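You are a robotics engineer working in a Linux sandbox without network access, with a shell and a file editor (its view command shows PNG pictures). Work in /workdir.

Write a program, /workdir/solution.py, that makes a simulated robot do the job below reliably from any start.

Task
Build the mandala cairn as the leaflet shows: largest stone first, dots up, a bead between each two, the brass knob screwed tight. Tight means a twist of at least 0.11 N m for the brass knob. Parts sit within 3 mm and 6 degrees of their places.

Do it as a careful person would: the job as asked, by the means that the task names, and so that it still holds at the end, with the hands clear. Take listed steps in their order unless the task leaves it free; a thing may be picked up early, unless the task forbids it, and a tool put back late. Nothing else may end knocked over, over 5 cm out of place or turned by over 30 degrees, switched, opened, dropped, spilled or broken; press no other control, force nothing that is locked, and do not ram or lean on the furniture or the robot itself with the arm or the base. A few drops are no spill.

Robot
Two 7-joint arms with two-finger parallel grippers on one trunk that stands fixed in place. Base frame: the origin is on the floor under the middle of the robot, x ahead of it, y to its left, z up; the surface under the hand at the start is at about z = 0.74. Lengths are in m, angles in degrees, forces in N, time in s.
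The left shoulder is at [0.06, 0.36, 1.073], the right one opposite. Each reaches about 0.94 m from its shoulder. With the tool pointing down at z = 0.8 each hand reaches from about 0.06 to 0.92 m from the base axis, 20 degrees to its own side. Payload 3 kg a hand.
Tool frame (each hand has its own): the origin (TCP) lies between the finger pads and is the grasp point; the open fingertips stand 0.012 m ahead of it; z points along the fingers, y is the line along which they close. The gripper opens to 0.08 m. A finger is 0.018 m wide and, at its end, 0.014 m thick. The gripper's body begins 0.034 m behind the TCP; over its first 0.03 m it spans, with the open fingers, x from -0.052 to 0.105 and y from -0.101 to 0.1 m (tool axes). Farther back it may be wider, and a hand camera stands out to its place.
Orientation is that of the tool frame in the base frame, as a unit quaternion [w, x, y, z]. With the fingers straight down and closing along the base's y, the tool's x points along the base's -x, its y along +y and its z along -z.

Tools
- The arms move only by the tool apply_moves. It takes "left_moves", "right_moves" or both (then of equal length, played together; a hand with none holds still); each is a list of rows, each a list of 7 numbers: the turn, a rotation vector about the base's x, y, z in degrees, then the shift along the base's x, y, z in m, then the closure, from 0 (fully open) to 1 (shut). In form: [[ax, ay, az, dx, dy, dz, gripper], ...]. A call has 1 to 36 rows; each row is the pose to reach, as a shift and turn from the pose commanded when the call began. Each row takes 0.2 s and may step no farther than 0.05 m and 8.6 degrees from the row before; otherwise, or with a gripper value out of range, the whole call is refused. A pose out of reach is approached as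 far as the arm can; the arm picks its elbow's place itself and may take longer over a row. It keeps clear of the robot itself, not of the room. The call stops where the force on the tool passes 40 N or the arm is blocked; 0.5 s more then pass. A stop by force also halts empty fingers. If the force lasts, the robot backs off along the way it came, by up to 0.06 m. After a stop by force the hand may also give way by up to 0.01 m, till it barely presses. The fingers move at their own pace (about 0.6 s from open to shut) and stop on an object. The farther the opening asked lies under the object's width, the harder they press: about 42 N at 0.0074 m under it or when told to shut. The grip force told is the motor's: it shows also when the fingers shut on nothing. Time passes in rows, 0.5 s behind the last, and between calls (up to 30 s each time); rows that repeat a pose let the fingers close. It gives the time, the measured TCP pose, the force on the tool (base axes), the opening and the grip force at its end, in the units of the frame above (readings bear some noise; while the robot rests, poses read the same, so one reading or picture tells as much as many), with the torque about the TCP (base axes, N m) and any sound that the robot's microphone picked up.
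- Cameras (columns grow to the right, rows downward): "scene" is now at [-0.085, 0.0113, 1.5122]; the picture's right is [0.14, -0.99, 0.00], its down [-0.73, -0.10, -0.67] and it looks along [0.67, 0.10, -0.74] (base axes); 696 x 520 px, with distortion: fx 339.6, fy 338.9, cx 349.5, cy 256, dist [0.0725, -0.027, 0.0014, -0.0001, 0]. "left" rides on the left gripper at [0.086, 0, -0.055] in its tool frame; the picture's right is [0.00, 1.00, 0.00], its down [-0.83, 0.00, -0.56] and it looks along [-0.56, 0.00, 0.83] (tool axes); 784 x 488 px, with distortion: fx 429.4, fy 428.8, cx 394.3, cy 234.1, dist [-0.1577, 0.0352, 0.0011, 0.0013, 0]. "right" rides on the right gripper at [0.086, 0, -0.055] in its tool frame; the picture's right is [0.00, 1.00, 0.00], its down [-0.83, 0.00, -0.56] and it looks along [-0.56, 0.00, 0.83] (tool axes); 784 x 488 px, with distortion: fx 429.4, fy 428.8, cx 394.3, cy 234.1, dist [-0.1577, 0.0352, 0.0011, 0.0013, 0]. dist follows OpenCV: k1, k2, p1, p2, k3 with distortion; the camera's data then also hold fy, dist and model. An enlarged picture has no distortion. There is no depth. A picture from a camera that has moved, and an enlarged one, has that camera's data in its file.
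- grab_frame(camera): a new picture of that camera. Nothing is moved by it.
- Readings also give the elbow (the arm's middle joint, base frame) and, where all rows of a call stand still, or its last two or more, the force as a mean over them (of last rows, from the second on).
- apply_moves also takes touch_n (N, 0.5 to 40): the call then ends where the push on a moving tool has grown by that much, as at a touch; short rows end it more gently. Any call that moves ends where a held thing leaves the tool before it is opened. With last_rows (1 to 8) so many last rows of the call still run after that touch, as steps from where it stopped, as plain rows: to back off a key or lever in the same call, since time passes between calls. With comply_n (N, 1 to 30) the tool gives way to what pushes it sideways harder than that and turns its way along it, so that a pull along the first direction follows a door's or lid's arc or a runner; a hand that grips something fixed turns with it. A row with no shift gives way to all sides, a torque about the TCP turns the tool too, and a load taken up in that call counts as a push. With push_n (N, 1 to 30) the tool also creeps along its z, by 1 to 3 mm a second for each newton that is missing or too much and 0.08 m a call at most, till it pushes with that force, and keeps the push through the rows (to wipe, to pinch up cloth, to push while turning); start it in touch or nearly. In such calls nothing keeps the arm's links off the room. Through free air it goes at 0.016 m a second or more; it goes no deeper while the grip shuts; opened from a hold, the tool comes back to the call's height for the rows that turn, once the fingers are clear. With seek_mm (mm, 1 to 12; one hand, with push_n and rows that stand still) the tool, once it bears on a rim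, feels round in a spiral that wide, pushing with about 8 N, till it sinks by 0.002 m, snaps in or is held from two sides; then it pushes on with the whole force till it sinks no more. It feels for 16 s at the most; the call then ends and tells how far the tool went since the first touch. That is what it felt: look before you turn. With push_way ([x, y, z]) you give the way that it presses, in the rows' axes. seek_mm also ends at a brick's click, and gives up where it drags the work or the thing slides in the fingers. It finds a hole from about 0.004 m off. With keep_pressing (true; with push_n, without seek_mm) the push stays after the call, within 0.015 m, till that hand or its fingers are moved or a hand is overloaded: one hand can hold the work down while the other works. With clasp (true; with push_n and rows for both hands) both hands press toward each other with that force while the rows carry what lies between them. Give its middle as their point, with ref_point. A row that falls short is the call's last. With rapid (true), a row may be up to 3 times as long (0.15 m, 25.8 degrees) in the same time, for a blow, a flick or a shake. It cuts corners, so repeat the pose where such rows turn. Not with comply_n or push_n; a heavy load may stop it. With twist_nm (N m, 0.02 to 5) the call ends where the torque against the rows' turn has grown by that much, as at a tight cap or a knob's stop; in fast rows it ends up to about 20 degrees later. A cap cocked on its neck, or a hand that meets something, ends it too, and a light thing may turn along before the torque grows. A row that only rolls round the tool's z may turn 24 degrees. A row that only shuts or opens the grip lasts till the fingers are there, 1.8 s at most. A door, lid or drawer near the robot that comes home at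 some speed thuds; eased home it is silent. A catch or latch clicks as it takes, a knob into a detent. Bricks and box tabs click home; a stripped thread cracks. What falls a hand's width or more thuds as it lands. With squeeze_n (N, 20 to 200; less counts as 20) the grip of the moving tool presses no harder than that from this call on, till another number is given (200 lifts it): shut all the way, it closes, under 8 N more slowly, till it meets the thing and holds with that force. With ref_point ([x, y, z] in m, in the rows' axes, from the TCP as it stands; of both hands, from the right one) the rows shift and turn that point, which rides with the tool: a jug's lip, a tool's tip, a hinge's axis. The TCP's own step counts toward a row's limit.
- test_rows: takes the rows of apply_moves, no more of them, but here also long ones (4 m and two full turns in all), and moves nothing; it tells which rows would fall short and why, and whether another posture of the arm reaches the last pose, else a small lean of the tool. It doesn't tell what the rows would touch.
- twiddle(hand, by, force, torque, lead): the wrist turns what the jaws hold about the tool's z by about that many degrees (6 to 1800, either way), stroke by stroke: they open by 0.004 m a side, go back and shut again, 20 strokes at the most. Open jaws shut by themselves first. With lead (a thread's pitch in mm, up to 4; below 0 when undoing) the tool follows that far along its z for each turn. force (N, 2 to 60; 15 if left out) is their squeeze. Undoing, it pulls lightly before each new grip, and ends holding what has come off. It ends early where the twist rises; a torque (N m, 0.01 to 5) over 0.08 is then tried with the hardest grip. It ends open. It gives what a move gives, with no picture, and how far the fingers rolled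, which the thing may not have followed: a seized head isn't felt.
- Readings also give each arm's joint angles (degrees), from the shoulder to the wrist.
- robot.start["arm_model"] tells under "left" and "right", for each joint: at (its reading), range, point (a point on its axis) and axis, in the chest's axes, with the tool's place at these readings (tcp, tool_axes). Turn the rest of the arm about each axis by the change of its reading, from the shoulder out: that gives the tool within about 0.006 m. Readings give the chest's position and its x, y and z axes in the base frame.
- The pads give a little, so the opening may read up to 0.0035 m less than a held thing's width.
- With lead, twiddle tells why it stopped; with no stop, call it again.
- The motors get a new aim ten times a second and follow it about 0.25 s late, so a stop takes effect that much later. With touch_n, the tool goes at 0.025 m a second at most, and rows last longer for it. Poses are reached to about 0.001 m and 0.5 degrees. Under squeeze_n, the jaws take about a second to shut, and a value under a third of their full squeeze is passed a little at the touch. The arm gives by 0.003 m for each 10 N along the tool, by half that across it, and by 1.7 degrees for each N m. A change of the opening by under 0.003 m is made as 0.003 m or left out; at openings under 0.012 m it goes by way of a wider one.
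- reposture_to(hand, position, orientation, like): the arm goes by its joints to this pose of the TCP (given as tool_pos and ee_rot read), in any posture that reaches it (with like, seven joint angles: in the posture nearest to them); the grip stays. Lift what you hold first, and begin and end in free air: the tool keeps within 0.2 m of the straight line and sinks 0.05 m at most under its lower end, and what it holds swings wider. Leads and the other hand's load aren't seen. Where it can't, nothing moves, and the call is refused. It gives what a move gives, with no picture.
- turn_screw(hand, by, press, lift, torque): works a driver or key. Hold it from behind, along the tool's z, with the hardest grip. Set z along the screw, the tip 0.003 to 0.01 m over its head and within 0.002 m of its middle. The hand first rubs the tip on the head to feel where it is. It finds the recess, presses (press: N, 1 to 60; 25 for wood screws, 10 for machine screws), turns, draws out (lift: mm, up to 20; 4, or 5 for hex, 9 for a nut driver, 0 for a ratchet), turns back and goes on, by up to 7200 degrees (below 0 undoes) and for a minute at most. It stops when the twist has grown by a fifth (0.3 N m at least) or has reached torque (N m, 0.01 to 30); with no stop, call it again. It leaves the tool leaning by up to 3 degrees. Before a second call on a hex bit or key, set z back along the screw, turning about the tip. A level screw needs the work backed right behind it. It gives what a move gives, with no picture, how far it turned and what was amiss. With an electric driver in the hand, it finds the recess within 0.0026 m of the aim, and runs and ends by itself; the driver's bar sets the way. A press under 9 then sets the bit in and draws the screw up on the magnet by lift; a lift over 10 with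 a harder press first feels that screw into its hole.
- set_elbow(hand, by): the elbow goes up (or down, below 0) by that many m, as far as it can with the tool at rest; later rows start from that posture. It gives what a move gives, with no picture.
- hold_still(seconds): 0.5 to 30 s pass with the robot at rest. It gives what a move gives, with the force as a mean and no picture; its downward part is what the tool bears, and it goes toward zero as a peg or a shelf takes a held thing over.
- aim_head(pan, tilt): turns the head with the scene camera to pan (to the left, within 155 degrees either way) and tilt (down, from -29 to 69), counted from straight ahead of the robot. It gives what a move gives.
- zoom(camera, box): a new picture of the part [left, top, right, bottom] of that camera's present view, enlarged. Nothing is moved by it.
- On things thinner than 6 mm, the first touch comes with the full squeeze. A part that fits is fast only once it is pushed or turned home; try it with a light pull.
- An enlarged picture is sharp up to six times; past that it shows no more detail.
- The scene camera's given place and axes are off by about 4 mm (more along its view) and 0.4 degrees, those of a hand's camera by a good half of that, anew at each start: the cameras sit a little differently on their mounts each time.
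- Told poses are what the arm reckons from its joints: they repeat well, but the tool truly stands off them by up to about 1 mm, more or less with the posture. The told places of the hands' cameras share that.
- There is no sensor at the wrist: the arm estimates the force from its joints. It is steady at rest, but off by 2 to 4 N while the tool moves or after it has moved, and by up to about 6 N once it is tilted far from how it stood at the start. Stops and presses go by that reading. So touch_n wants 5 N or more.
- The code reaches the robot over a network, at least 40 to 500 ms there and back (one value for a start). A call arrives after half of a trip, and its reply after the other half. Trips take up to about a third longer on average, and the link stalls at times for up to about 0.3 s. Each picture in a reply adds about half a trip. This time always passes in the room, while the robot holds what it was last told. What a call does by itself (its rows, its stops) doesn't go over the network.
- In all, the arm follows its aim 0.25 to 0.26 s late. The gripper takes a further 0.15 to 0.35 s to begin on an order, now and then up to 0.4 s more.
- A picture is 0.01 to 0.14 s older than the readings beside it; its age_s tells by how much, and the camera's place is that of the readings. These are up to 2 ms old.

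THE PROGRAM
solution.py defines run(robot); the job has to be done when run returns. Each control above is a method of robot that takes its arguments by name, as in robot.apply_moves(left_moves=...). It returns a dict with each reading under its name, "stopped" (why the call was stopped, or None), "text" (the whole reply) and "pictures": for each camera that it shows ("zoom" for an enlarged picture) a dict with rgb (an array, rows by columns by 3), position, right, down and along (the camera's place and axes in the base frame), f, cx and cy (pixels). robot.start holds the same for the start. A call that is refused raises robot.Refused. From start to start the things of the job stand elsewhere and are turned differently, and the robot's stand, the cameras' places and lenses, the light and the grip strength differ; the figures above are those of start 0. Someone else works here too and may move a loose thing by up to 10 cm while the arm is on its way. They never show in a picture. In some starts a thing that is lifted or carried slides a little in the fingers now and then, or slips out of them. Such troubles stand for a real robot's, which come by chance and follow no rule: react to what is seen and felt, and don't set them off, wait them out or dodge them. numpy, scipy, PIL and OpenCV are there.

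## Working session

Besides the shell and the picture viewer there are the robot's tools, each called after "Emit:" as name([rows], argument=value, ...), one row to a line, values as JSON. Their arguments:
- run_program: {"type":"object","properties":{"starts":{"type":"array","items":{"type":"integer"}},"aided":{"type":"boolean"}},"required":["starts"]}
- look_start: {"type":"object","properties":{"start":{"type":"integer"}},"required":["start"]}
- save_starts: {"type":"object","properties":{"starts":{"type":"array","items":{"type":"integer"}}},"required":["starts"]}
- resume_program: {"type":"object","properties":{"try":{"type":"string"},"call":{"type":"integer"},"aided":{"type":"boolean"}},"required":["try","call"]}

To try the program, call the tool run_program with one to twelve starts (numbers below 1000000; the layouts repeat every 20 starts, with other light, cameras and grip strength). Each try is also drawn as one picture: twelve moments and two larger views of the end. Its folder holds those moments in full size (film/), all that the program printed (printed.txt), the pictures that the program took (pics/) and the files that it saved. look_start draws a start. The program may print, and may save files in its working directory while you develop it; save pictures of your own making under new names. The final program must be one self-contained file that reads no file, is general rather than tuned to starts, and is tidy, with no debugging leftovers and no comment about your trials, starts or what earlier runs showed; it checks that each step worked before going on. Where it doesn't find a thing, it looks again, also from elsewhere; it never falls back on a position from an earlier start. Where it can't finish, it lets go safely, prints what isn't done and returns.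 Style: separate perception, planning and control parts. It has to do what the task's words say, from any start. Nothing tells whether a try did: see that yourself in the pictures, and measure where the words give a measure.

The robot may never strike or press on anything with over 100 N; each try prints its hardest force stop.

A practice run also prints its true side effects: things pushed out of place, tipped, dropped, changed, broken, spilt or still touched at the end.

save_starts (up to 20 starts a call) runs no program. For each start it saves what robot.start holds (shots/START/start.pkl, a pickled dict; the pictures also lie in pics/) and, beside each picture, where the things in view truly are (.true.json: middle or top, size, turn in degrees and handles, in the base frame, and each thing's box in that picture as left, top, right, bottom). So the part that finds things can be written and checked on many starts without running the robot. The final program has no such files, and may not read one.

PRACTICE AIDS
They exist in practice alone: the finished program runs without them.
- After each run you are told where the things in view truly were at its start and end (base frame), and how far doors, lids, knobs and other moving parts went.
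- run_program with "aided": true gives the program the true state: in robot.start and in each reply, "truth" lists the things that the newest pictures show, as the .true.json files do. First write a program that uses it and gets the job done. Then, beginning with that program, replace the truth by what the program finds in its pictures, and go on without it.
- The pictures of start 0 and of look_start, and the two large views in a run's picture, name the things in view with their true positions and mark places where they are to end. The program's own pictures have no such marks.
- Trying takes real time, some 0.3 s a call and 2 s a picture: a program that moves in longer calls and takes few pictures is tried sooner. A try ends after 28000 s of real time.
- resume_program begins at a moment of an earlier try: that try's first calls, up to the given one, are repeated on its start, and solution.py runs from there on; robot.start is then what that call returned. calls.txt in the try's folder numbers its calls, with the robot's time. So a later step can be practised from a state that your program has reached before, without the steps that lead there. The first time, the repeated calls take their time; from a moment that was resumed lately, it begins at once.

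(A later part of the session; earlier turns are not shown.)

Emit:
run_program(starts=[2,36,20,13,15], aided=true)

```text
start 2: the program ran to its end; ended at 937 s after 669 calls; force stops 0; side effects: none; picture: runs/043_start2/film.png
truly, at the start (base frame, m): drilled blue stone middle [0.503, 0.199, 0.759], turned -15.0 degrees; wooden bead middle [0.622, 0.185, 0.756], turned 180.0 degrees; drilled teal stone middle [0.593, -0.271, 0.758], turned 10.0 degrees; wooden bead middle [0.603, -0.181, 0.756], turned -90.0 degrees; drilled purple stone middle [0.593, 0.289, 0.758], turned 5.0 degrees; wooden bead middle [0.493, 0.289, 0.756], turned -90.0 degrees; drilled red stone middle [0.516, -0.162, 0.757], turned -63.0 degrees; brass knob middle [0.493, -0.271, 0.762], turned -90.0 degrees; cairn foot middle [0.563, 0.009, 0.827], turned -90.0 degrees; cairn work board middle [0.543, 0.009, 0.744], turned -90.0 degrees
truly, at the end (base frame, m): drilled blue stone middle [0.563, 0.009, 0.787], turned -90.0 degrees; drilled teal stone middle [0.563, 0.009, 0.82], turned 91.0 degrees; wooden bead middle [0.563, 0.009, 0.837], turned -83.0 degrees; drilled purple stone middle [0.563, 0.009, 0.853], turned -88.0 degrees; wooden bead middle [0.563, 0.009, 0.869], turned 171.0 degrees; drilled red stone middle [0.564, 0.009, 0.884], turned -83.0 degrees; brass knob middle [0.563, 0.009, 0.913], turned -24.0 degrees; cairn foot middle [0.563, 0.009, 0.827], turned -90.0 degrees; cairn work board middle [0.543, 0.009, 0.744], turned -90.0 degrees
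  43.2 s  the blue stone slipped out of the fingers
  54.0 s  the blue stone is not on the rod
 105.8 s  the blue stone is on the rod
 133.5 s  SPOIL bead beside the foot
 142.2 s  dropped on purpose
 152.4 s  the bead is not on the rod
 225.2 s  the bead is on the rod
 252.2 s  MISTURN -7
 268.3 s  the teal stone does not show in line with the foot
 310.8 s  the teal stone is on the rod
 336.4 s  SPOIL bead beside the foot
 343.7 s  dropped on purpose
 353.2 s  the bead is not on the rod
 366.2 s  the bead has to be laid right first
 406.9 s  the bead has to be laid right first
 462.8 s  the bead does not lie as it was seen
 512.3 s  the bead is on the rod
 540.2 s  MISTURN -12
 557.1 s  the purple stone does not show in line with the foot
 598.0 s  the purple stone is on the rod
 625.7 s  SPOIL bead beside the foot
 635.0 s  dropped on purpose
 644.4 s  the bead is not on the rod
 687.7 s  the bead is on the rod
 713.4 s  MISTURN 7
 726.5 s  the red stone does not show in line with the foot
 766.9 s  the red stone is on the rod
 766.9 s  SPOIL flip
 771.6 s  the brass knob has to be laid right first
 814.9 s  no brass knob is to be seen where a hand can take it
 820.8 s  the brass knob has to be laid right first
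 930.5 s  the brass knob is on the rod
 930.5 s  giving up: enough; not done: tightening the knob

start 36: the program ran to its end; ended at 1347 s after 843 calls; force stops 0; side effects: none; picture: runs/043_start36/film.png
truly, at the start (base frame, m): drilled blue stone middle [0.403, 0.199, 0.759], turned -15.0 degrees; wooden bead middle [0.493, 0.214, 0.756], turned 153.0 degrees; drilled teal stone middle [0.493, -0.271, 0.758], turned 10.0 degrees; wooden bead middle [0.503, -0.181, 0.756], turned -90.0 degrees; drilled purple stone middle [0.508, 0.302, 0.758], turned -162.0 degrees; wooden bead middle [0.393, 0.289, 0.756], turned -90.0 degrees; drilled red stone middle [0.403, -0.181, 0.757], turned -10.0 degrees; brass knob middle [0.398, -0.291, 0.762], turned 12.0 degrees; cairn leaflet middle [0.728, -0.04, 0.873], turned -93.0 degrees; cairn foot middle [0.463, 0.009, 0.827], turned -90.0 degrees; cairn work board middle [0.443, 0.009, 0.744], turned -90.0 degrees
truly, at the end (base frame, m): drilled blue stone middle [0.462, 0.01, 0.787], turned -89.0 degrees; wooden bead middle [0.463, 0.01, 0.869], turned 36.0 degrees; drilled teal stone middle [0.463, 0.01, 0.82], turned 78.0 degrees; drilled purple stone middle [0.463, 0.01, 0.853], turned 93.0 degrees; wooden bead middle [0.462, 0.01, 0.837], turned 125.0 degrees; drilled red stone middle [0.462, 0.01, 0.884], turned 96.0 degrees; brass knob middle [0.463, 0.01, 0.913], turned 145.0 degrees; cairn foot middle [0.463, 0.01, 0.827], turned -90.0 degrees; cairn work board middle [0.443, 0.009, 0.744], turned -90.0 degrees
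  45.9 s  MISTURN 7
  64.4 s  the blue stone does not show in line with the foot
  99.3 s  the blue stone is on the rod
 129.4 s  SPOIL bead beside the foot
 138.2 s  dropped on purpose
 149.9 s  the bead is not on the rod
 203.7 s  the bead is on the rod
 233.4 s  MISTURN -12
 252.0 s  the teal stone does not show in line with the foot
 252.0 s  the fingers do not get round the teal stone
 268.7 s  the teal stone does not show in line with the foot
 268.7 s  the fingers do not get round the teal stone
 286.5 s  the teal stone does not show in line with the foot
 286.5 s  the fingers do not get round the teal stone
 302.1 s  the teal stone is on the rod
 331.7 s  SPOIL bead beside the foot
 338.5 s  dropped on purpose
 349.8 s  the bead is not on the rod
 392.2 s  the bead does not lie as it was seen
 455.6 s  the bead is on the rod
 455.6 s  SPOIL flip
 461.1 s  the purple stone has to be laid right first
 522.8 s  the purple stone shows no dots
 543.1 s  the purple stone has to be laid right first
 635.9 s  MISTURN -12
 656.1 s  the purple stone does not show in line with the foot
 700.4 s  the purple stone is on the rod
 706.5 s  the bead has to be laid right first
 720.1 s  the fingers met something over the bead
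 740.5 s  the bead has to be laid right first
 820.7 s  SPOIL bead beside the foot
 831.9 s  dropped on purpose
 843.6 s  the bead is not on the rod
 926.6 s  the bead has to be laid right first
1042.4 s  the bead is on the rod
1073.0 s  MISTURN 7
1092.0 s  the red stone does not show in line with the foot
1137.9 s  the red stone is on the rod
1137.9 s  SPOIL flip
1143.5 s  the brass knob has to be laid right first
1188.2 s  no brass knob is to be seen where a hand can take it
1197.9 s  the brass knob has to be laid right first
1302.3 s  the knob caught on the rod
1314.2 s  the knob caught on the rod
1339.9 s  the brass knob is on the rod
1339.9 s  giving up: enough; not done: turning the teal stone into line, tightening the knob

start 20: the program ran to its end; ended at 898 s after 586 calls; force stops 0; side effects: none; picture: runs/043_start20/film.png
truly, at the start (base frame, m): drilled blue stone middle [0.544, 0.307, 0.759], turned 136.0 degrees; wooden bead middle [0.653, 0.299, 0.756], turned -90.0 degrees; drilled teal stone middle [0.643, -0.171, 0.758], turned 10.0 degrees; wooden bead middle [0.633, -0.079, 0.756], turned -136.0 degrees; drilled purple stone middle [0.643, 0.389, 0.758], turned 5.0 degrees; wooden bead middle [0.543, 0.389, 0.756], turned -90.0 degrees; drilled red stone middle [0.553, -0.081, 0.757], turned -10.0 degrees; brass knob middle [0.543, -0.171, 0.762], turned -90.0 degrees; cairn foot middle [0.613, 0.109, 0.827], turned -90.0 degrees; cairn work board middle [0.593, 0.109, 0.744], turned -90.0 degrees
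truly, at the end (base frame, m): drilled blue stone middle [0.613, 0.108, 0.787], turned 91.0 degrees; wooden bead middle [0.613, 0.108, 0.869], turned 26.0 degrees; drilled teal stone middle [0.613, 0.109, 0.82], turned 91.0 degrees; drilled purple stone middle [0.613, 0.109, 0.853], turned -88.0 degrees; wooden bead middle [0.613, 0.109, 0.837], turned -114.0 degrees; drilled red stone middle [0.613, 0.109, 0.884], turned 95.0 degrees; brass knob middle [0.613, 0.109, 0.913], turned -11.0 degrees; cairn foot middle [0.613, 0.109, 0.827], turned -90.0 degrees; cairn work board middle [0.593, 0.109, 0.744], turned -90.0 degrees
  44.3 s  MISTURN 12
  61.7 s  the blue stone does not show in line with the foot
  97.8 s  the blue stone is on the rod
 127.7 s  SPOIL bead beside the foot
 135.9 s  dropped on purpose
 147.6 s  the bead is not on the rod
 199.0 s  the bead is on the rod
 230.5 s  MISTURN -7
 249.1 s  the teal stone does not show in line with the foot
 296.5 s  the teal stone is on the rod
 324.1 s  SPOIL bead beside the foot
 331.0 s  dropped on purpose
 342.1 s  the bead is not on the rod
 356.5 s  the bead has to be laid right first
 456.2 s  the bead is on the rod
 505.3 s  the purple stone is on the rod
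 534.9 s  SPOIL bead beside the foot
 541.8 s  dropped on purpose
 553.3 s  the bead is not on the rod
 608.0 s  the bead is on the rod
 639.3 s  MISTURN -12
 658.2 s  the red stone does not show in line with the foot
 707.0 s  the red stone is on the rod
 707.0 s  SPOIL flip
 713.3 s  the brass knob has to be laid right first
 759.8 s  no brass knob is to be seen where a hand can take it
 768.6 s  the brass knob has to be laid right first
 890.6 s  the brass knob is on the rod
 890.6 s  giving up: enough; not done: tightening the knob

start 13: the program ran to its end; ended at 608 s after 483 calls; force stops 0; side effects: none; picture: runs/043_start13/film.png
truly, at the start (base frame, m): drilled blue stone middle [0.522, 0.194, 0.759], turned 25.0 degrees; wooden bead middle [0.61, 0.209, 0.756], turned 92.0 degrees; drilled teal stone middle [0.593, -0.271, 0.758], turned 10.0 degrees; wooden bead middle [0.603, -0.181, 0.756], turned -90.0 degrees; drilled purple stone middle [0.593, 0.289, 0.758], turned 5.0 degrees; wooden bead middle [0.493, 0.289, 0.756], turned -90.0 degrees; drilled red stone middle [0.503, -0.181, 0.757], turned -10.0 degrees; brass knob middle [0.501, -0.259, 0.762], turned -17.0 degrees; cairn foot middle [0.563, 0.009, 0.827], turned -90.0 degrees; cairn work board middle [0.543, 0.009, 0.744], turned -90.0 degrees; cairn leaflet middle [0.853, -0.072, 0.873], turned -102.0 degrees
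truly, at the end (base frame, m): drilled blue stone middle [0.568, -0.008, 0.787], turned -101.0 degrees; wooden bead middle [0.587, 0.108, 0.756], turned 8.0 degrees; drilled teal stone middle [0.568, -0.008, 0.82], turned -100.0 degrees; drilled purple stone middle [0.593, 0.289, 0.758], turned 5.0 degrees; wooden bead middle [0.452, 0.128, 0.756], turned 20.0 degrees; drilled red stone middle [0.503, -0.181, 0.757], turned -10.0 degrees; brass knob middle [0.501, -0.259, 0.762], turned -17.0 degrees; cairn foot middle [0.567, -0.008, 0.827], turned -101.0 degrees; cairn work board middle [0.543, 0.009, 0.744], turned -90.0 degrees
  39.8 s  MISTURN -12
  57.3 s  the blue stone does not show in line with the foot
  87.8 s  the blue stone is on the rod
 112.1 s  SPOIL bead beside the foot
 119.2 s  dropped on purpose
 128.5 s  the bead is not on the rod
 170.9 s  the bead is on the rod
 170.9 s  SPOIL flip
 175.4 s  the teal stone has to be laid right first
 244.8 s  the teal stone shows no dots
 258.3 s  the teal stone has to be laid right first
 349.0 s  the teal stone is on the rod
 372.8 s  SPOIL bead beside the foot
 378.8 s  dropped on purpose
 388.2 s  the bead is not on the rod
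 399.9 s  the bead has to be laid right first
 413.0 s  the fingers met something over the bead
 428.4 s  the bead has to be laid right first
 440.5 s  the fingers met something over the bead
 457.2 s  the bead has to be laid right first
 469.2 s  the fingers met something over the bead
 484.0 s  the bead has to be laid right first
 497.6 s  the fingers met something over the bead
 515.6 s  the bead has to be laid right first
 553.7 s  the foot is not where it was
 561.1 s  the cairn's foot is not to be seen
 562.8 s  the foot is not where it was
 570.1 s  the cairn's foot is not to be seen
 571.8 s  the foot is not where it was
 578.4 s  the cairn's foot is not to be seen
 580.1 s  the foot is not where it was
 587.4 s  the cairn's foot is not to be seen
 589.1 s  the foot is not where it was
 596.1 s  the cairn's foot is not to be seen
 597.8 s  the foot is not where it was
 604.8 s  the cairn's foot is not to be seen
 606.5 s  giving up: the bead could not be put on the rod; not done: adding the bead, adding the purple stone, adding the bead, adding the red stone, adding the brass knob, tightening the knob

start 15: the program ran to its end; ended at 989 s after 805 calls; force stops 0; side effects: none; picture: runs/043_start15/film.png
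truly, at the start (base frame, m): drilled blue stone middle [0.653, 0.099, 0.759], turned -15.0 degrees; wooden bead middle [0.739, 0.091, 0.756], turned 140.0 degrees; drilled teal stone middle [0.743, -0.371, 0.758], turned 10.0 degrees; wooden bead middle [0.753, -0.281, 0.756], turned -90.0 degrees; drilled purple stone middle [0.743, 0.189, 0.758], turned 5.0 degrees; wooden bead middle [0.643, 0.189, 0.756], turned -90.0 degrees; drilled red stone middle [0.643, -0.287, 0.757], turned -82.0 degrees; brass knob middle [0.643, -0.371, 0.762], turned -90.0 degrees; cairn foot middle [0.713, -0.091, 0.827], turned -90.0 degrees; cairn work board middle [0.693, -0.091, 0.744], turned -90.0 degrees
truly, at the end (base frame, m): drilled blue stone middle [0.712, -0.092, 0.787], turned -90.0 degrees; wooden bead middle [0.712, -0.092, 0.837], turned 110.0 degrees; drilled teal stone middle [0.712, -0.091, 0.82], turned -88.0 degrees; drilled purple stone middle [0.712, -0.092, 0.853], turned -100.0 degrees; wooden bead middle [0.713, -0.091, 0.869], turned -180.0 degrees; drilled red stone middle [0.713, -0.092, 0.884], turned -83.0 degrees; brass knob middle [0.712, -0.092, 0.913], turned -12.0 degrees; cairn foot middle [0.712, -0.092, 0.827], turned -90.0 degrees; cairn work board middle [0.693, -0.091, 0.744], turned -90.0 degrees
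  47.5 s  MISTURN -12
  62.8 s  the blue stone does not show in line with the foot
  96.4 s  the blue stone is on the rod
 125.4 s  SPOIL bead beside the foot
 132.8 s  dropped on purpose
 146.9 s  the bead is not on the rod
 188.6 s  the bead is on the rod
 188.6 s  SPOIL flip
 192.8 s  the teal stone has to be laid right first
 257.1 s  the teal stone shows no dots
 268.4 s  the teal stone has to be laid right first
 339.2 s  MISTURN 7
 354.0 s  the teal stone does not show in line with the foot
 394.1 s  the teal stone is on the rod
 423.3 s  SPOIL bead beside the foot
 429.1 s  dropped on purpose
 443.5 s  the bead is not on the rod
 493.8 s  the bead is on the rod
 525.7 s  MISTURN -12
 541.2 s  the purple stone does not show in line with the foot
 555.8 s  the left hand did not get to [ 0.714 -0.084  0.994]: None
 574.2 s  the purple stone does not show in line with the foot
 587.8 s  the left hand did not get to [ 0.713 -0.084  0.993]: None
 605.6 s  the purple stone does not show in line with the foot
 619.5 s  the left hand did not get to [ 0.713 -0.083  0.994]: None
 638.6 s  the purple stone is on the rod
 669.4 s  SPOIL bead beside the foot
 676.1 s  dropped on purpose
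 690.4 s  the bead is not on the rod
 737.9 s  the bead is on the rod
 761.1 s  MISTURN 12
 774.0 s  the red stone does not show in line with the foot
 811.2 s  the red stone is on the rod
 811.2 s  SPOIL flip
 815.4 s  the brass knob has to be laid right first
 867.6 s  the brass knob does not lie as it was seen
 877.7 s  the brass knob has to be laid right first
 983.2 s  the brass knob is on the rod
 983.2 s  giving up: enough; not done: turning the purple stone into line, tightening the knob
```

```bash
cd /workdir; ls; ls src keep dev; wc -l src/*; cat build.sh; ls runs | tail -20
```

```text
build.sh
dev
keep
pics
runs
shots
solution.py
src
start0
dev:
again.py
askew.py
drop.py
drop2.py
flip.py
lib.py
mont.py
out.png
peek.py
pm.py
prof.py
reach.py
side.py
stress.py
t1.py
t10.py
t11.py
t12.py
t13.py
t14.py
t15.py
t16.py
t17.py
t18.py
t19.py
t2.py
t20.py
t21.py
t22.py
t23.py
t24.py
t25.py
t26.py
t27.py
t3.py
t30.py
t31.py
t32.py
t33.py
t34.py
t35.py
t4.py
t5.py
t6.py
t7.py
t8.py
t9.py
tools.py
watch.py

keep:
src_v2
src_v3
src_v4
v2.py
v3_dev.py
v4_final.py

src:
p0_head.py
p1_fit.py
p2_hand.py
p3_find.py
p4_plan.py
p5_arm.py
p6_build.py
  206 src/p0_head.py
  178 src/p1_fit.py
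   50 src/p2_hand.py
  239 src/p3_find.py
  247 src/p4_plan.py
  173 src/p5_arm.py
  478 src/p6_build.py
 1571 total
#!/bin/bash
cd /workdir
if [ "$1" = final ]; then cat src/p*.py | grep -v '# DEBUG$' > solution.py; else cat src/p*.py > solution.py; fi
python3 -c "import ast;ast.parse(open('solution.py').read())" && wc -l solution.py
037_start16
037_start2
037_start3
038_start101
038_start104
038_start106
038_start108
038_start111
038_start115
039_start106
039_start111
040_start106
040_start111
041_start16
042_start3
043_start13
043_start15
043_start2
043_start20
043_start36
```

```bash
cd /workdir; cat src/p0_head.py src/p1_fit.py src/p2_hand.py
```

```text
"""Build the mandala cairn: four stones and three beads on the rod, then the brass knob.

Perception fits the known shapes of the parts to the edges in the hand cameras' pictures.
Planning chooses grips and viewpoints. Control moves the arms and checks each step.
Lengths are in metres and angles in degrees unless a name says otherwise.
"""
import copy
from dataclasses import dataclass, field, replace

import cv2
import numpy as np
from scipy.spatial.transform import Rotation

MM = 0.001
UP = np.array([0.0, 0.0, 1.0])
LEFT, RIGHT = 1, -1


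# ======================================================================================
# The model: geometry, the shapes of the kit, and what stands where
# ======================================================================================

def turn(axis, degrees):
    return Rotation.from_rotvec(np.asarray(axis, float) * degrees, degrees=True).as_matrix()


def wrap(degrees, period=360.0):
    return (degrees + period / 2) % period - period / 2


def heading(vector):
    return float(np.degrees(np.arctan2(vector[1], vector[0])))


def level(degrees):
    """The horizontal unit vector with this heading."""
    return turn(UP, degrees)[:, 0]


UPSIDE_DOWN = turn((1, 0, 0), 180)


@dataclass
class Pose:
    p: np.ndarray
    R: np.ndarray = field(default_factory=lambda: np.eye(3))

    def apply(self, points):
        return np.asarray(points) @ self.R.T + self.p

    def __matmul__(self, other):
        return Pose(self.apply(other.p), self.R @ other.R)

    def inverse(self):
        return Pose(-self.R.T @ self.p, self.R.T)

    def shifted(self, shift):
        return Pose(self.p + shift, self.R)

    @property
    def yaw(self):
        return heading(self.R[:, 0])

    @property
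    def tilt(self):
        return float(np.degrees(np.arccos(np.clip(self.R[2, 2], -1, 1))))


def ring(a, b, z, count=48):
    t = np.linspace(0, 2 * np.pi, count, endpoint=False)
    return np.column_stack([a * np.cos(t), b * np.sin(t), np.full(count, z)])


@dataclass(eq=False)
class Shape:
    """A convex body round its own z axis, with its middle at the origin."""
    name: str
    colour: str
    length: float
    width: float
    height: float
    hull: np.ndarray
    rims: tuple = ()            # (radius, z) of the circles that show on its top

    @property
    def is_round(self):
        return self.length == self.width


def pebble(name, colour, length, width, height, edge, rims=()):
    """An elliptic slab with rounded edges; sizes in millimetres."""
    rings = []
    for t in np.radians([0, 22, 45, 68, 90]):
        inset, z = edge * (1 - np.cos(t)), height / 2 - edge * (1 - np.sin(t))
        rings += [ring(length / 2 - inset, width / 2 - inset, side * z, 72) for side in (-1, 1)]
    return Shape(name, colour, length * MM, width * MM, height * MM, np.vstack(rings) * MM,
                 tuple((r * MM, z * MM) for r, z in rims))


def lathed(name, colour, profile, rims=()):
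    """A turned part from its (radius, z) profile; sizes in millimetres."""
    hull = np.vstack([ring(r, r, z) for r, z in profile]) * MM
    size = 2 * max(r for r, _ in profile) * MM
    return Shape(name, colour, size, size, float(np.ptp(hull[:, 2])), hull,
                 tuple((r * MM, z * MM) for r, z in rims))


def stone(colour, length, width, height):
    return pebble(f"{colour} stone", colour, length, width, height, 3.6, [(4.5, height / 2 - 1.3)])


BLUE, TEAL = stone("blue", 88, 56, 20), stone("teal", 76, 49, 19)
PURPLE, RED = stone("purple", 64, 42, 18), stone("red", 52, 35, 17)
BEAD = lathed("bead", "wood", [(9, -7), (11, -5), (11, 5), (9, 7)], [(9, 7), (5.5, 7), (4.5, 6)])
KNOB = lathed("brass knob", "brass", [(11.5, -13), (12.4, -12)]
              + [(12.4 * np.cos(t), 1 + 12 * np.sin(t)) for t in np.radians(range(0, 91, 10))])
FOOT = pebble("foot", "grey", 160, 110, 28, 5.0)
ROD_END = lathed("rod", "steel", [(4, -8), (4, 6.1), (3, 8)], [(3, 8)])
ROD_LENGTH = 0.129              # from the foot's top to the rod's tip
THREAD_PITCH = 1.25             # mm
KNOB_LEAD_IN = 0.0055           # how far the rod enters the knob before the thread bites
CAIRN = (BLUE, BEAD, TEAL, BEAD, PURPLE, BEAD, RED, KNOB)       # from the bottom up
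BOARD_GUESS = 0.749             # the work board's top, until the foot and the rod are measured


@dataclass(eq=False)
class Part:
    shape: Shape
    pose: Pose
    support: float = 1.0        # the share of its edges that the pictures bore out

    @property
    def top(self):
        return self.pose.p + UP * self.shape.height / 2

    def body(self, scale=1.0):
        return self.pose.apply(self.shape.hull * scale)

    def outline(self):
        """Its widest ring, at the height of its top."""
        return self.pose.apply(ring(self.shape.length / 2, self.shape.width / 2, self.shape.height / 2))

    def lies_under(self, point):
        x, y, _ = self.pose.inverse().apply(point)
        return np.hypot(x / self.shape.length, y / self.shape.width) < 0.55


@dataclass
class Site:
    """What is known of the work place. Each arm keeps its own side up to date."""
    foot: Pose
    threaded: int = 0
    loose: dict = field(default_factory=lambda: {LEFT: [], RIGHT: []})
    leaflet: dict = field(default_factory=lambda: {LEFT: np.zeros((0, 3)), RIGHT: np.zeros((0, 3))})

    @property
    def base(self):
        """The point on the board under the rod."""
        return self.foot.p - UP * FOOT.height / 2

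    @property
    def tip(self):
        return self.base + UP * (FOOT.height + ROD_LENGTH)

    def seat(self, index):
        """The place of the part with this number in the finished cairn."""
        shape = CAIRN[index]
        height = FOOT.height + sum(below.height for below in CAIRN[:index]) + shape.height / 2
        return Part(shape, Pose(self.base + UP * height, self.foot.R))

    def next_place(self):
        """Where the next part stands once it is on the rod; the knob has yet to be screwed down."""
        if CAIRN[self.threaded] is KNOB:
            return Part(KNOB, Pose(self.tip + UP * (KNOB.height / 2 - KNOB_LEAD_IN)))
        return self.seat(self.threaded)

    def stack(self):
        return [self.seat(index) for index in range(self.threaded)]

    def rod(self, from_z=0.0):
        """Points round the rod, from its tip down to the foot or to this height."""
        length = min(self.tip[2] - from_z, ROD_LENGTH)
        return self.tip + np.vstack([ring(5 * MM, 5 * MM, z, 12) for z in np.linspace(-length, 0, 33)])

    def above(self, z):
        """The bodies of the rod and of the parts on it, as far as they stand higher than z."""
        return [self.rod(z)] + [part.body(1.12) for part in self.stack() if part.pose.p[2] > z]

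    def wanted(self):
        """The shapes of which a part still lies loose."""
        return list({shape.name: shape for shape in CAIRN[self.threaded:]}.values())

    def obstacles(self, taken):
        """Points that a hand has to keep clear of while it handles this part."""
        others = [part for parts in self.loose.values() for part in parts
                  if part.shape is not taken.shape
                  or (part.shape is BEAD and np.linalg.norm(part.pose.p - taken.pose.p) > 0.02)]
        others += [Part(FOOT, self.foot), *self.stack()]
        return np.vstack([part.outline() for part in others] + [self.rod(), *self.leaflet.values()])

    def on_board(self, part):
        """The part as it lies flat on the board with its top up, or None if it lies otherwise."""
        middle = np.append(part.pose.p[:2], self.base[2] + part.shape.height / 2)
        if part.pose.tilt > 8 or abs(part.pose.p[2] - middle[2]) > 0.0045:
            return None
        return Part(part.shape, Pose(middle, turn(UP, part.pose.yaw)))


# ======================================================================================
# Perception: pictures, and fitting a shape to their edges
# ======================================================================================

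class View:
    """One picture with its camera. The camera's frame is right, down, along."""

    def __init__(self, picture, correction=None):
        axes = np.column_stack([picture[k] for k in ("right", "down", "along")])
        self.told = Pose(np.array(picture["position"], float), Rotation.from_matrix(axes).as_matrix())
        self.camera = self.told @ correction if correction else self.told
        self.rgb = picture["rgb"]
        self.size = np.array(self.rgb.shape[1::-1])
        self.f = np.array([picture["f"], picture.get("fy", picture["f"])])
        self.centre = np.array([picture["cx"], picture["cy"]])
        self.dist = np.array(picture.get("dist", np.zeros(5)), float)
        self.hidden = np.zeros(self.rgb.shape[:2], np.uint8)
        self._tones, self._slopes = {}, {}

    def project(self, points):
        local = (np.asarray(points) - self.camera.p) @ self.camera.R
        x, y = np.moveaxis(local[..., :2] / np.maximum(local[..., 2:], 0.01), -1, 0)
        k1, k2, p1, p2, k3 = self.dist
        r2 = np.minimum(x * x + y * y, 2.5)
        radial = 1 + r2 * (k1 + r2 * (k2 + r2 * k3))
        bent = np.stack([x * radial + 2 * p1 * x * y + p2 * (r2 + 2 * x * x),
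                         y * radial + 2 * p2 * x * y + p1 * (r2 + 2 * y * y)], -1)
        return bent * self.f + self.centre

    def scale(self, point):
        """Pixels for a metre at this point."""
        return self.f[0] / max(float((point - self.camera.p) @ self.camera.R[:, 2]), 0.01)

    def without(self, bodies):
        """This view, less what is hidden by the convex bodies with these corners."""
        view = copy.copy(self)
        view.hidden = self.hidden.copy()
        for body in bodies:
            outline = cv2.convexHull(np.clip(self.project(body), -4000, 4000).astype(np.int32))
            cv2.fillConvexPoly(view.hidden, outline, 1)
        return view

    def shows(self, pixels, margin=3):
        inside = np.all((pixels >= margin) & (pixels < self.size - 1 - margin), axis=-1)
        at = np.clip(pixels, 0, self.size - 1).astype(int)
        return inside & (self.hidden[at[..., 1], at[..., 0]] == 0)

    def tones(self, blur):
        """Log brightness and the log ratios red/green and blue/green, which shade leaves alone."""
        if blur not in self._tones:
            logs = np.log(cv2.GaussianBlur(self.rgb.astype(np.float32), (0, 0), blur) + 8)
            r, g, b = cv2.split(logs)
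            self._tones[blur] = cv2.merge([(r + g + b) / 3, r - g, b - g])
        return self._tones[blur]

    def steepness(self, pixels, normals, blur):
        """How large a step in tone the picture makes across these places."""
        if blur not in self._slopes:
            smooth = cv2.GaussianBlur(self.rgb.astype(np.float32), (0, 0), blur)
            gain = blur * 2.5 / 8 / (cv2.GaussianBlur(smooth, (0, 0), 2 * blur + 1) + 12)
            self._slopes[blur] = [cv2.Sobel(smooth, -1, *order) * gain for order in ((1, 0), (0, 1))]
        grid = np.ascontiguousarray(pixels, np.float32)
        along_x, along_y = (cv2.remap(s, grid, None, cv2.INTER_LINEAR) for s in self._slopes[blur])
        step = along_x * normals[:, None, None, 0] + along_y * normals[:, None, None, 1]
        grey = step.mean(-1, keepdims=True)
        return np.sqrt(grey[..., 0] ** 2 + 3 * np.sum((step - grey) ** 2, -1))


def unit_normals(tangents):
    normals = np.column_stack([tangents[:, 1], -tangents[:, 0]])
    return normals / np.maximum(np.linalg.norm(normals, axis=1, keepdims=True), 1e-9)


def edges_of(shape, pose, view, count=90):
    """Points of the shape that make edges in the view, and the edges' normals there."""
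    pixels = view.project(pose.apply(shape.hull))
    order = cv2.convexHull(pixels.astype(np.float32), returnPoints=False).ravel()
    order = np.append(order, order[0])
    run = np.append(0, np.cumsum(np.linalg.norm(np.diff(pixels[order], axis=0), axis=1)))
    marks = np.linspace(0, run[-1], count, endpoint=False)
    curves = [np.column_stack([np.interp(marks, run, column) for column in shape.hull[order].T])]
    eye = pose.inverse().apply(view.camera.p)
    if eye[2] > 0.25 * np.linalg.norm(eye):
        curves += [ring(r, r, z, count // 3) for r, z in shape.rims]
    normals = []
    for curve in curves:
        pixels = view.project(pose.apply(curve))
        normals.append(unit_normals(np.roll(pixels, -1, 0) - np.roll(pixels, 1, 0)))
    points, normals = np.vstack(curves), np.vstack(normals)
    seen = view.shows(view.project(pose.apply(points)))
    return points[seen], normals[seen]


def blur_for(pixels):
    """The smoothing that suits a search in steps of so many pixels."""
    return float(min((1.0, 1.5, 2.5, 4.0, 6.0), key=lambda blur: abs(blur - pixels)))


def edge_score(shape, pose, views, shifts, step, edges=edges_of):
    """For each shift of the pose: how well the shape's edges lie on edges of the pictures (0 to 1)."""
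    total, count = np.zeros(len(shifts)), 0
    for view in views:
        points, normals = edges(shape, pose, view)
        if len(points):
            pixels = view.project(pose.apply(points)[:, None] + shifts)
            steep = view.steepness(pixels, normals, blur_for(0.6 * step * view.scale(pose.p)))
            total += np.sum(steep / (steep + 0.12), axis=0)
            count += len(points)
    return total / max(count, 1)


def search(shape, pose, views, reach, step, axes=np.eye(3), edges=edges_of):
    """The best pose on a grid of shifts, out to reach along each of the axes, and its score."""
    ticks = [np.arange(-round(r / step), round(r / step) + 1) * step for r in reach]
    shifts = np.stack(np.meshgrid(*ticks), -1).reshape(-1, 3) @ axes.T
    scores = edge_score(shape, pose, views, shifts, step, edges)
    return pose.shifted(shifts[np.argmax(scores)]), float(scores.max())


def nearest_edges(view, pixels, normals, reach):
    """Signed distance in pixels from each point to a clear edge near it, and that edge's clearness."""
    offsets = np.linspace(-reach, reach, 25)
    steep = view.steepness(pixels[:, None] + normals[:, None] * offsets[:, None], normals,
                           blur_for(reach / 6))
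    middle, before, after = steep[:, 1:-1], steep[:, :-2], steep[:, 2:]
    clear = middle / (middle + 0.06) * (middle >= before) * (middle > after)
    best = np.argmax(clear * np.exp(-(offsets[1:-1] / reach) ** 2), axis=1)
    at = np.arange(len(best)), best
    bend = np.minimum(before[at] + after[at] - 2 * middle[at], -1e-6)
    between = np.clip(0.5 * (before[at] - after[at]) / bend, -0.5, 0.5)
    return offsets[1:-1][best] + between * (offsets[1] - offsets[0]), clear[at]


def nudged(pose, change):
    return Pose(pose.p + change[:3], Rotation.from_rotvec(change[3:]).as_matrix() @ pose.R)


def fit(shape, pose, views, doubt, reach=2 * MM, edges=edges_of):
    """Pull the pose onto the pictures' edges.

    doubt gives how far the first pose may be off: three shifts and three turns about the base's
    axes. Returns the pose and the share of the shape's edges that the pictures bear out.
    """
    doubt = np.maximum(np.append(doubt[:3], np.radians(doubt[3:])), 1e-7)
    moved, support = np.zeros(6), 0.0
    for share in (1.0, 1.0, 0.7, 0.5, 0.35, 0.25, 0.2, 0.2):
        slopes, gaps, clearness, widths = [], [], [], []
        for view in views:
            points, normals = edges(shape, pose, view)
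            if len(points) < 8:
                continue
            pixels = view.project(pose.apply(points))
            width = max(reach * share * view.scale(pose.p), 3.0)
            gap, clear = nearest_edges(view, pixels, normals, width)
            tried = [view.project(nudged(pose, 1e-5 * e).apply(points)) - pixels for e in np.eye(6)]
            slopes.append(np.einsum("knd,nd->nk", np.array(tried) / 1e-5, normals))
            gaps.append(gap)
            clearness.append(clear)
            widths.append(np.full(len(gap), width))
        if not slopes:
            return pose, 0.0
        slope, gap, clear, width = (np.concatenate(v) for v in (slopes, gaps, clearness, widths))
        change = np.zeros(6)
        for _ in range(4):
            miss = (gap - slope @ change) / (0.25 * width)
            weight = clear ** 2 / (1 + miss ** 2) / (0.5 * width) ** 2
            normal = slope.T @ (slope * weight[:, None]) + np.diag(doubt ** -2)
            change = np.linalg.solve(normal, slope.T @ (weight * gap) - moved / doubt ** 2)
        pose, moved = nudged(pose, change), moved + change
        support = float(np.mean((np.abs(miss) < 1.5) & (clear > 0.3)))
    return pose, support


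def supports(shape, pose, views, reach=2 * MM):
    """How well each view bears the pose out, allowing for a little error in its camera's place."""
    return [fit(shape, pose, [view], [0.0005] * 3 + [0] * 3, reach)[1] for view in views]


# ======================================================================================
# Perception: the hand as its own camera sees it
# ======================================================================================

CAMERA_IN_TOOL = Pose(np.array([0.0858, 0.0, -0.0547]),
                      Rotation.from_euler("yxz", [34.25, 0, -90], degrees=True).as_matrix().T)

# Straight edges of a finger: two ends each, as x, depth behind the pad's face and z (mm).
FINGER_EDGES = np.array([[(9, 2, 8.7), (9, 12, 8.7)], [(-9, 1, -5.9), (-9, 7, -5.9)],
                         [(-8.5, 0, -5.9), (-4, 0, -5.9)], [(9, 14, -5), (9, 14, 6)],
                         [(9, 9, -5), (9, 9, 7)]]) * MM


def tool_of(view):
    """The tool's pose when its camera took the view; steadier than the arm's own reading."""
    return view.told @ CAMERA_IN_TOOL.inverse()


def both_fingers(points, gap):
    outward = np.asarray(points) + [0, gap / 2, 0]
    return [outward, outward * [1, -1, 1]]


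def finger_edges(gap, pose, view):
    """Like edges_of, for the two fingers at this opening."""
    ends = np.vstack(both_fingers(FINGER_EDGES, gap))
    points = ends[:, :1] + np.linspace(0, 1, 8)[:, None] * (ends[:, 1:] - ends[:, :1])
    pixels = view.project(pose.apply(ends))
    return points.reshape(-1, 3), np.repeat(unit_normals(pixels[:, 1] - pixels[:, 0]), 8, axis=0)


def without_fingers(view, gap):
    pad = [(x, y, z) for x in (-10, 10) for y in (-0.7, 15) for z in (-7, 11)]
    shank = [(x, y, z) for x in (-11, 11) for y, z in ((7, -5), (16, -5), (10, -36), (30, -36))]
    return view.without(tool_of(view).apply(finger) for body in (pad, shank)
                        for finger in both_fingers(np.array(body) * MM, gap))


def camera_correction(pictures, gap):
    """How the camera truly sits on its mount, from where its pictures show the open fingers."""
    views = [View(picture) for picture in pictures]
    for view in views:
        view.camera = CAMERA_IN_TOOL
    edges = lambda _, pose, view: finger_edges(gap, pose, view)
    pose, _ = search(None, Pose(np.zeros(3)), views, np.array([6, 6, 9]) * MM, 0.8 * MM,
                     CAMERA_IN_TOOL.R, edges)
    pose, support = fit(None, pose, views, [0.003] * 3 + [0] * 3, 1.2 * MM, edges)
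    return Pose(-pose.p @ CAMERA_IN_TOOL.R), support
```

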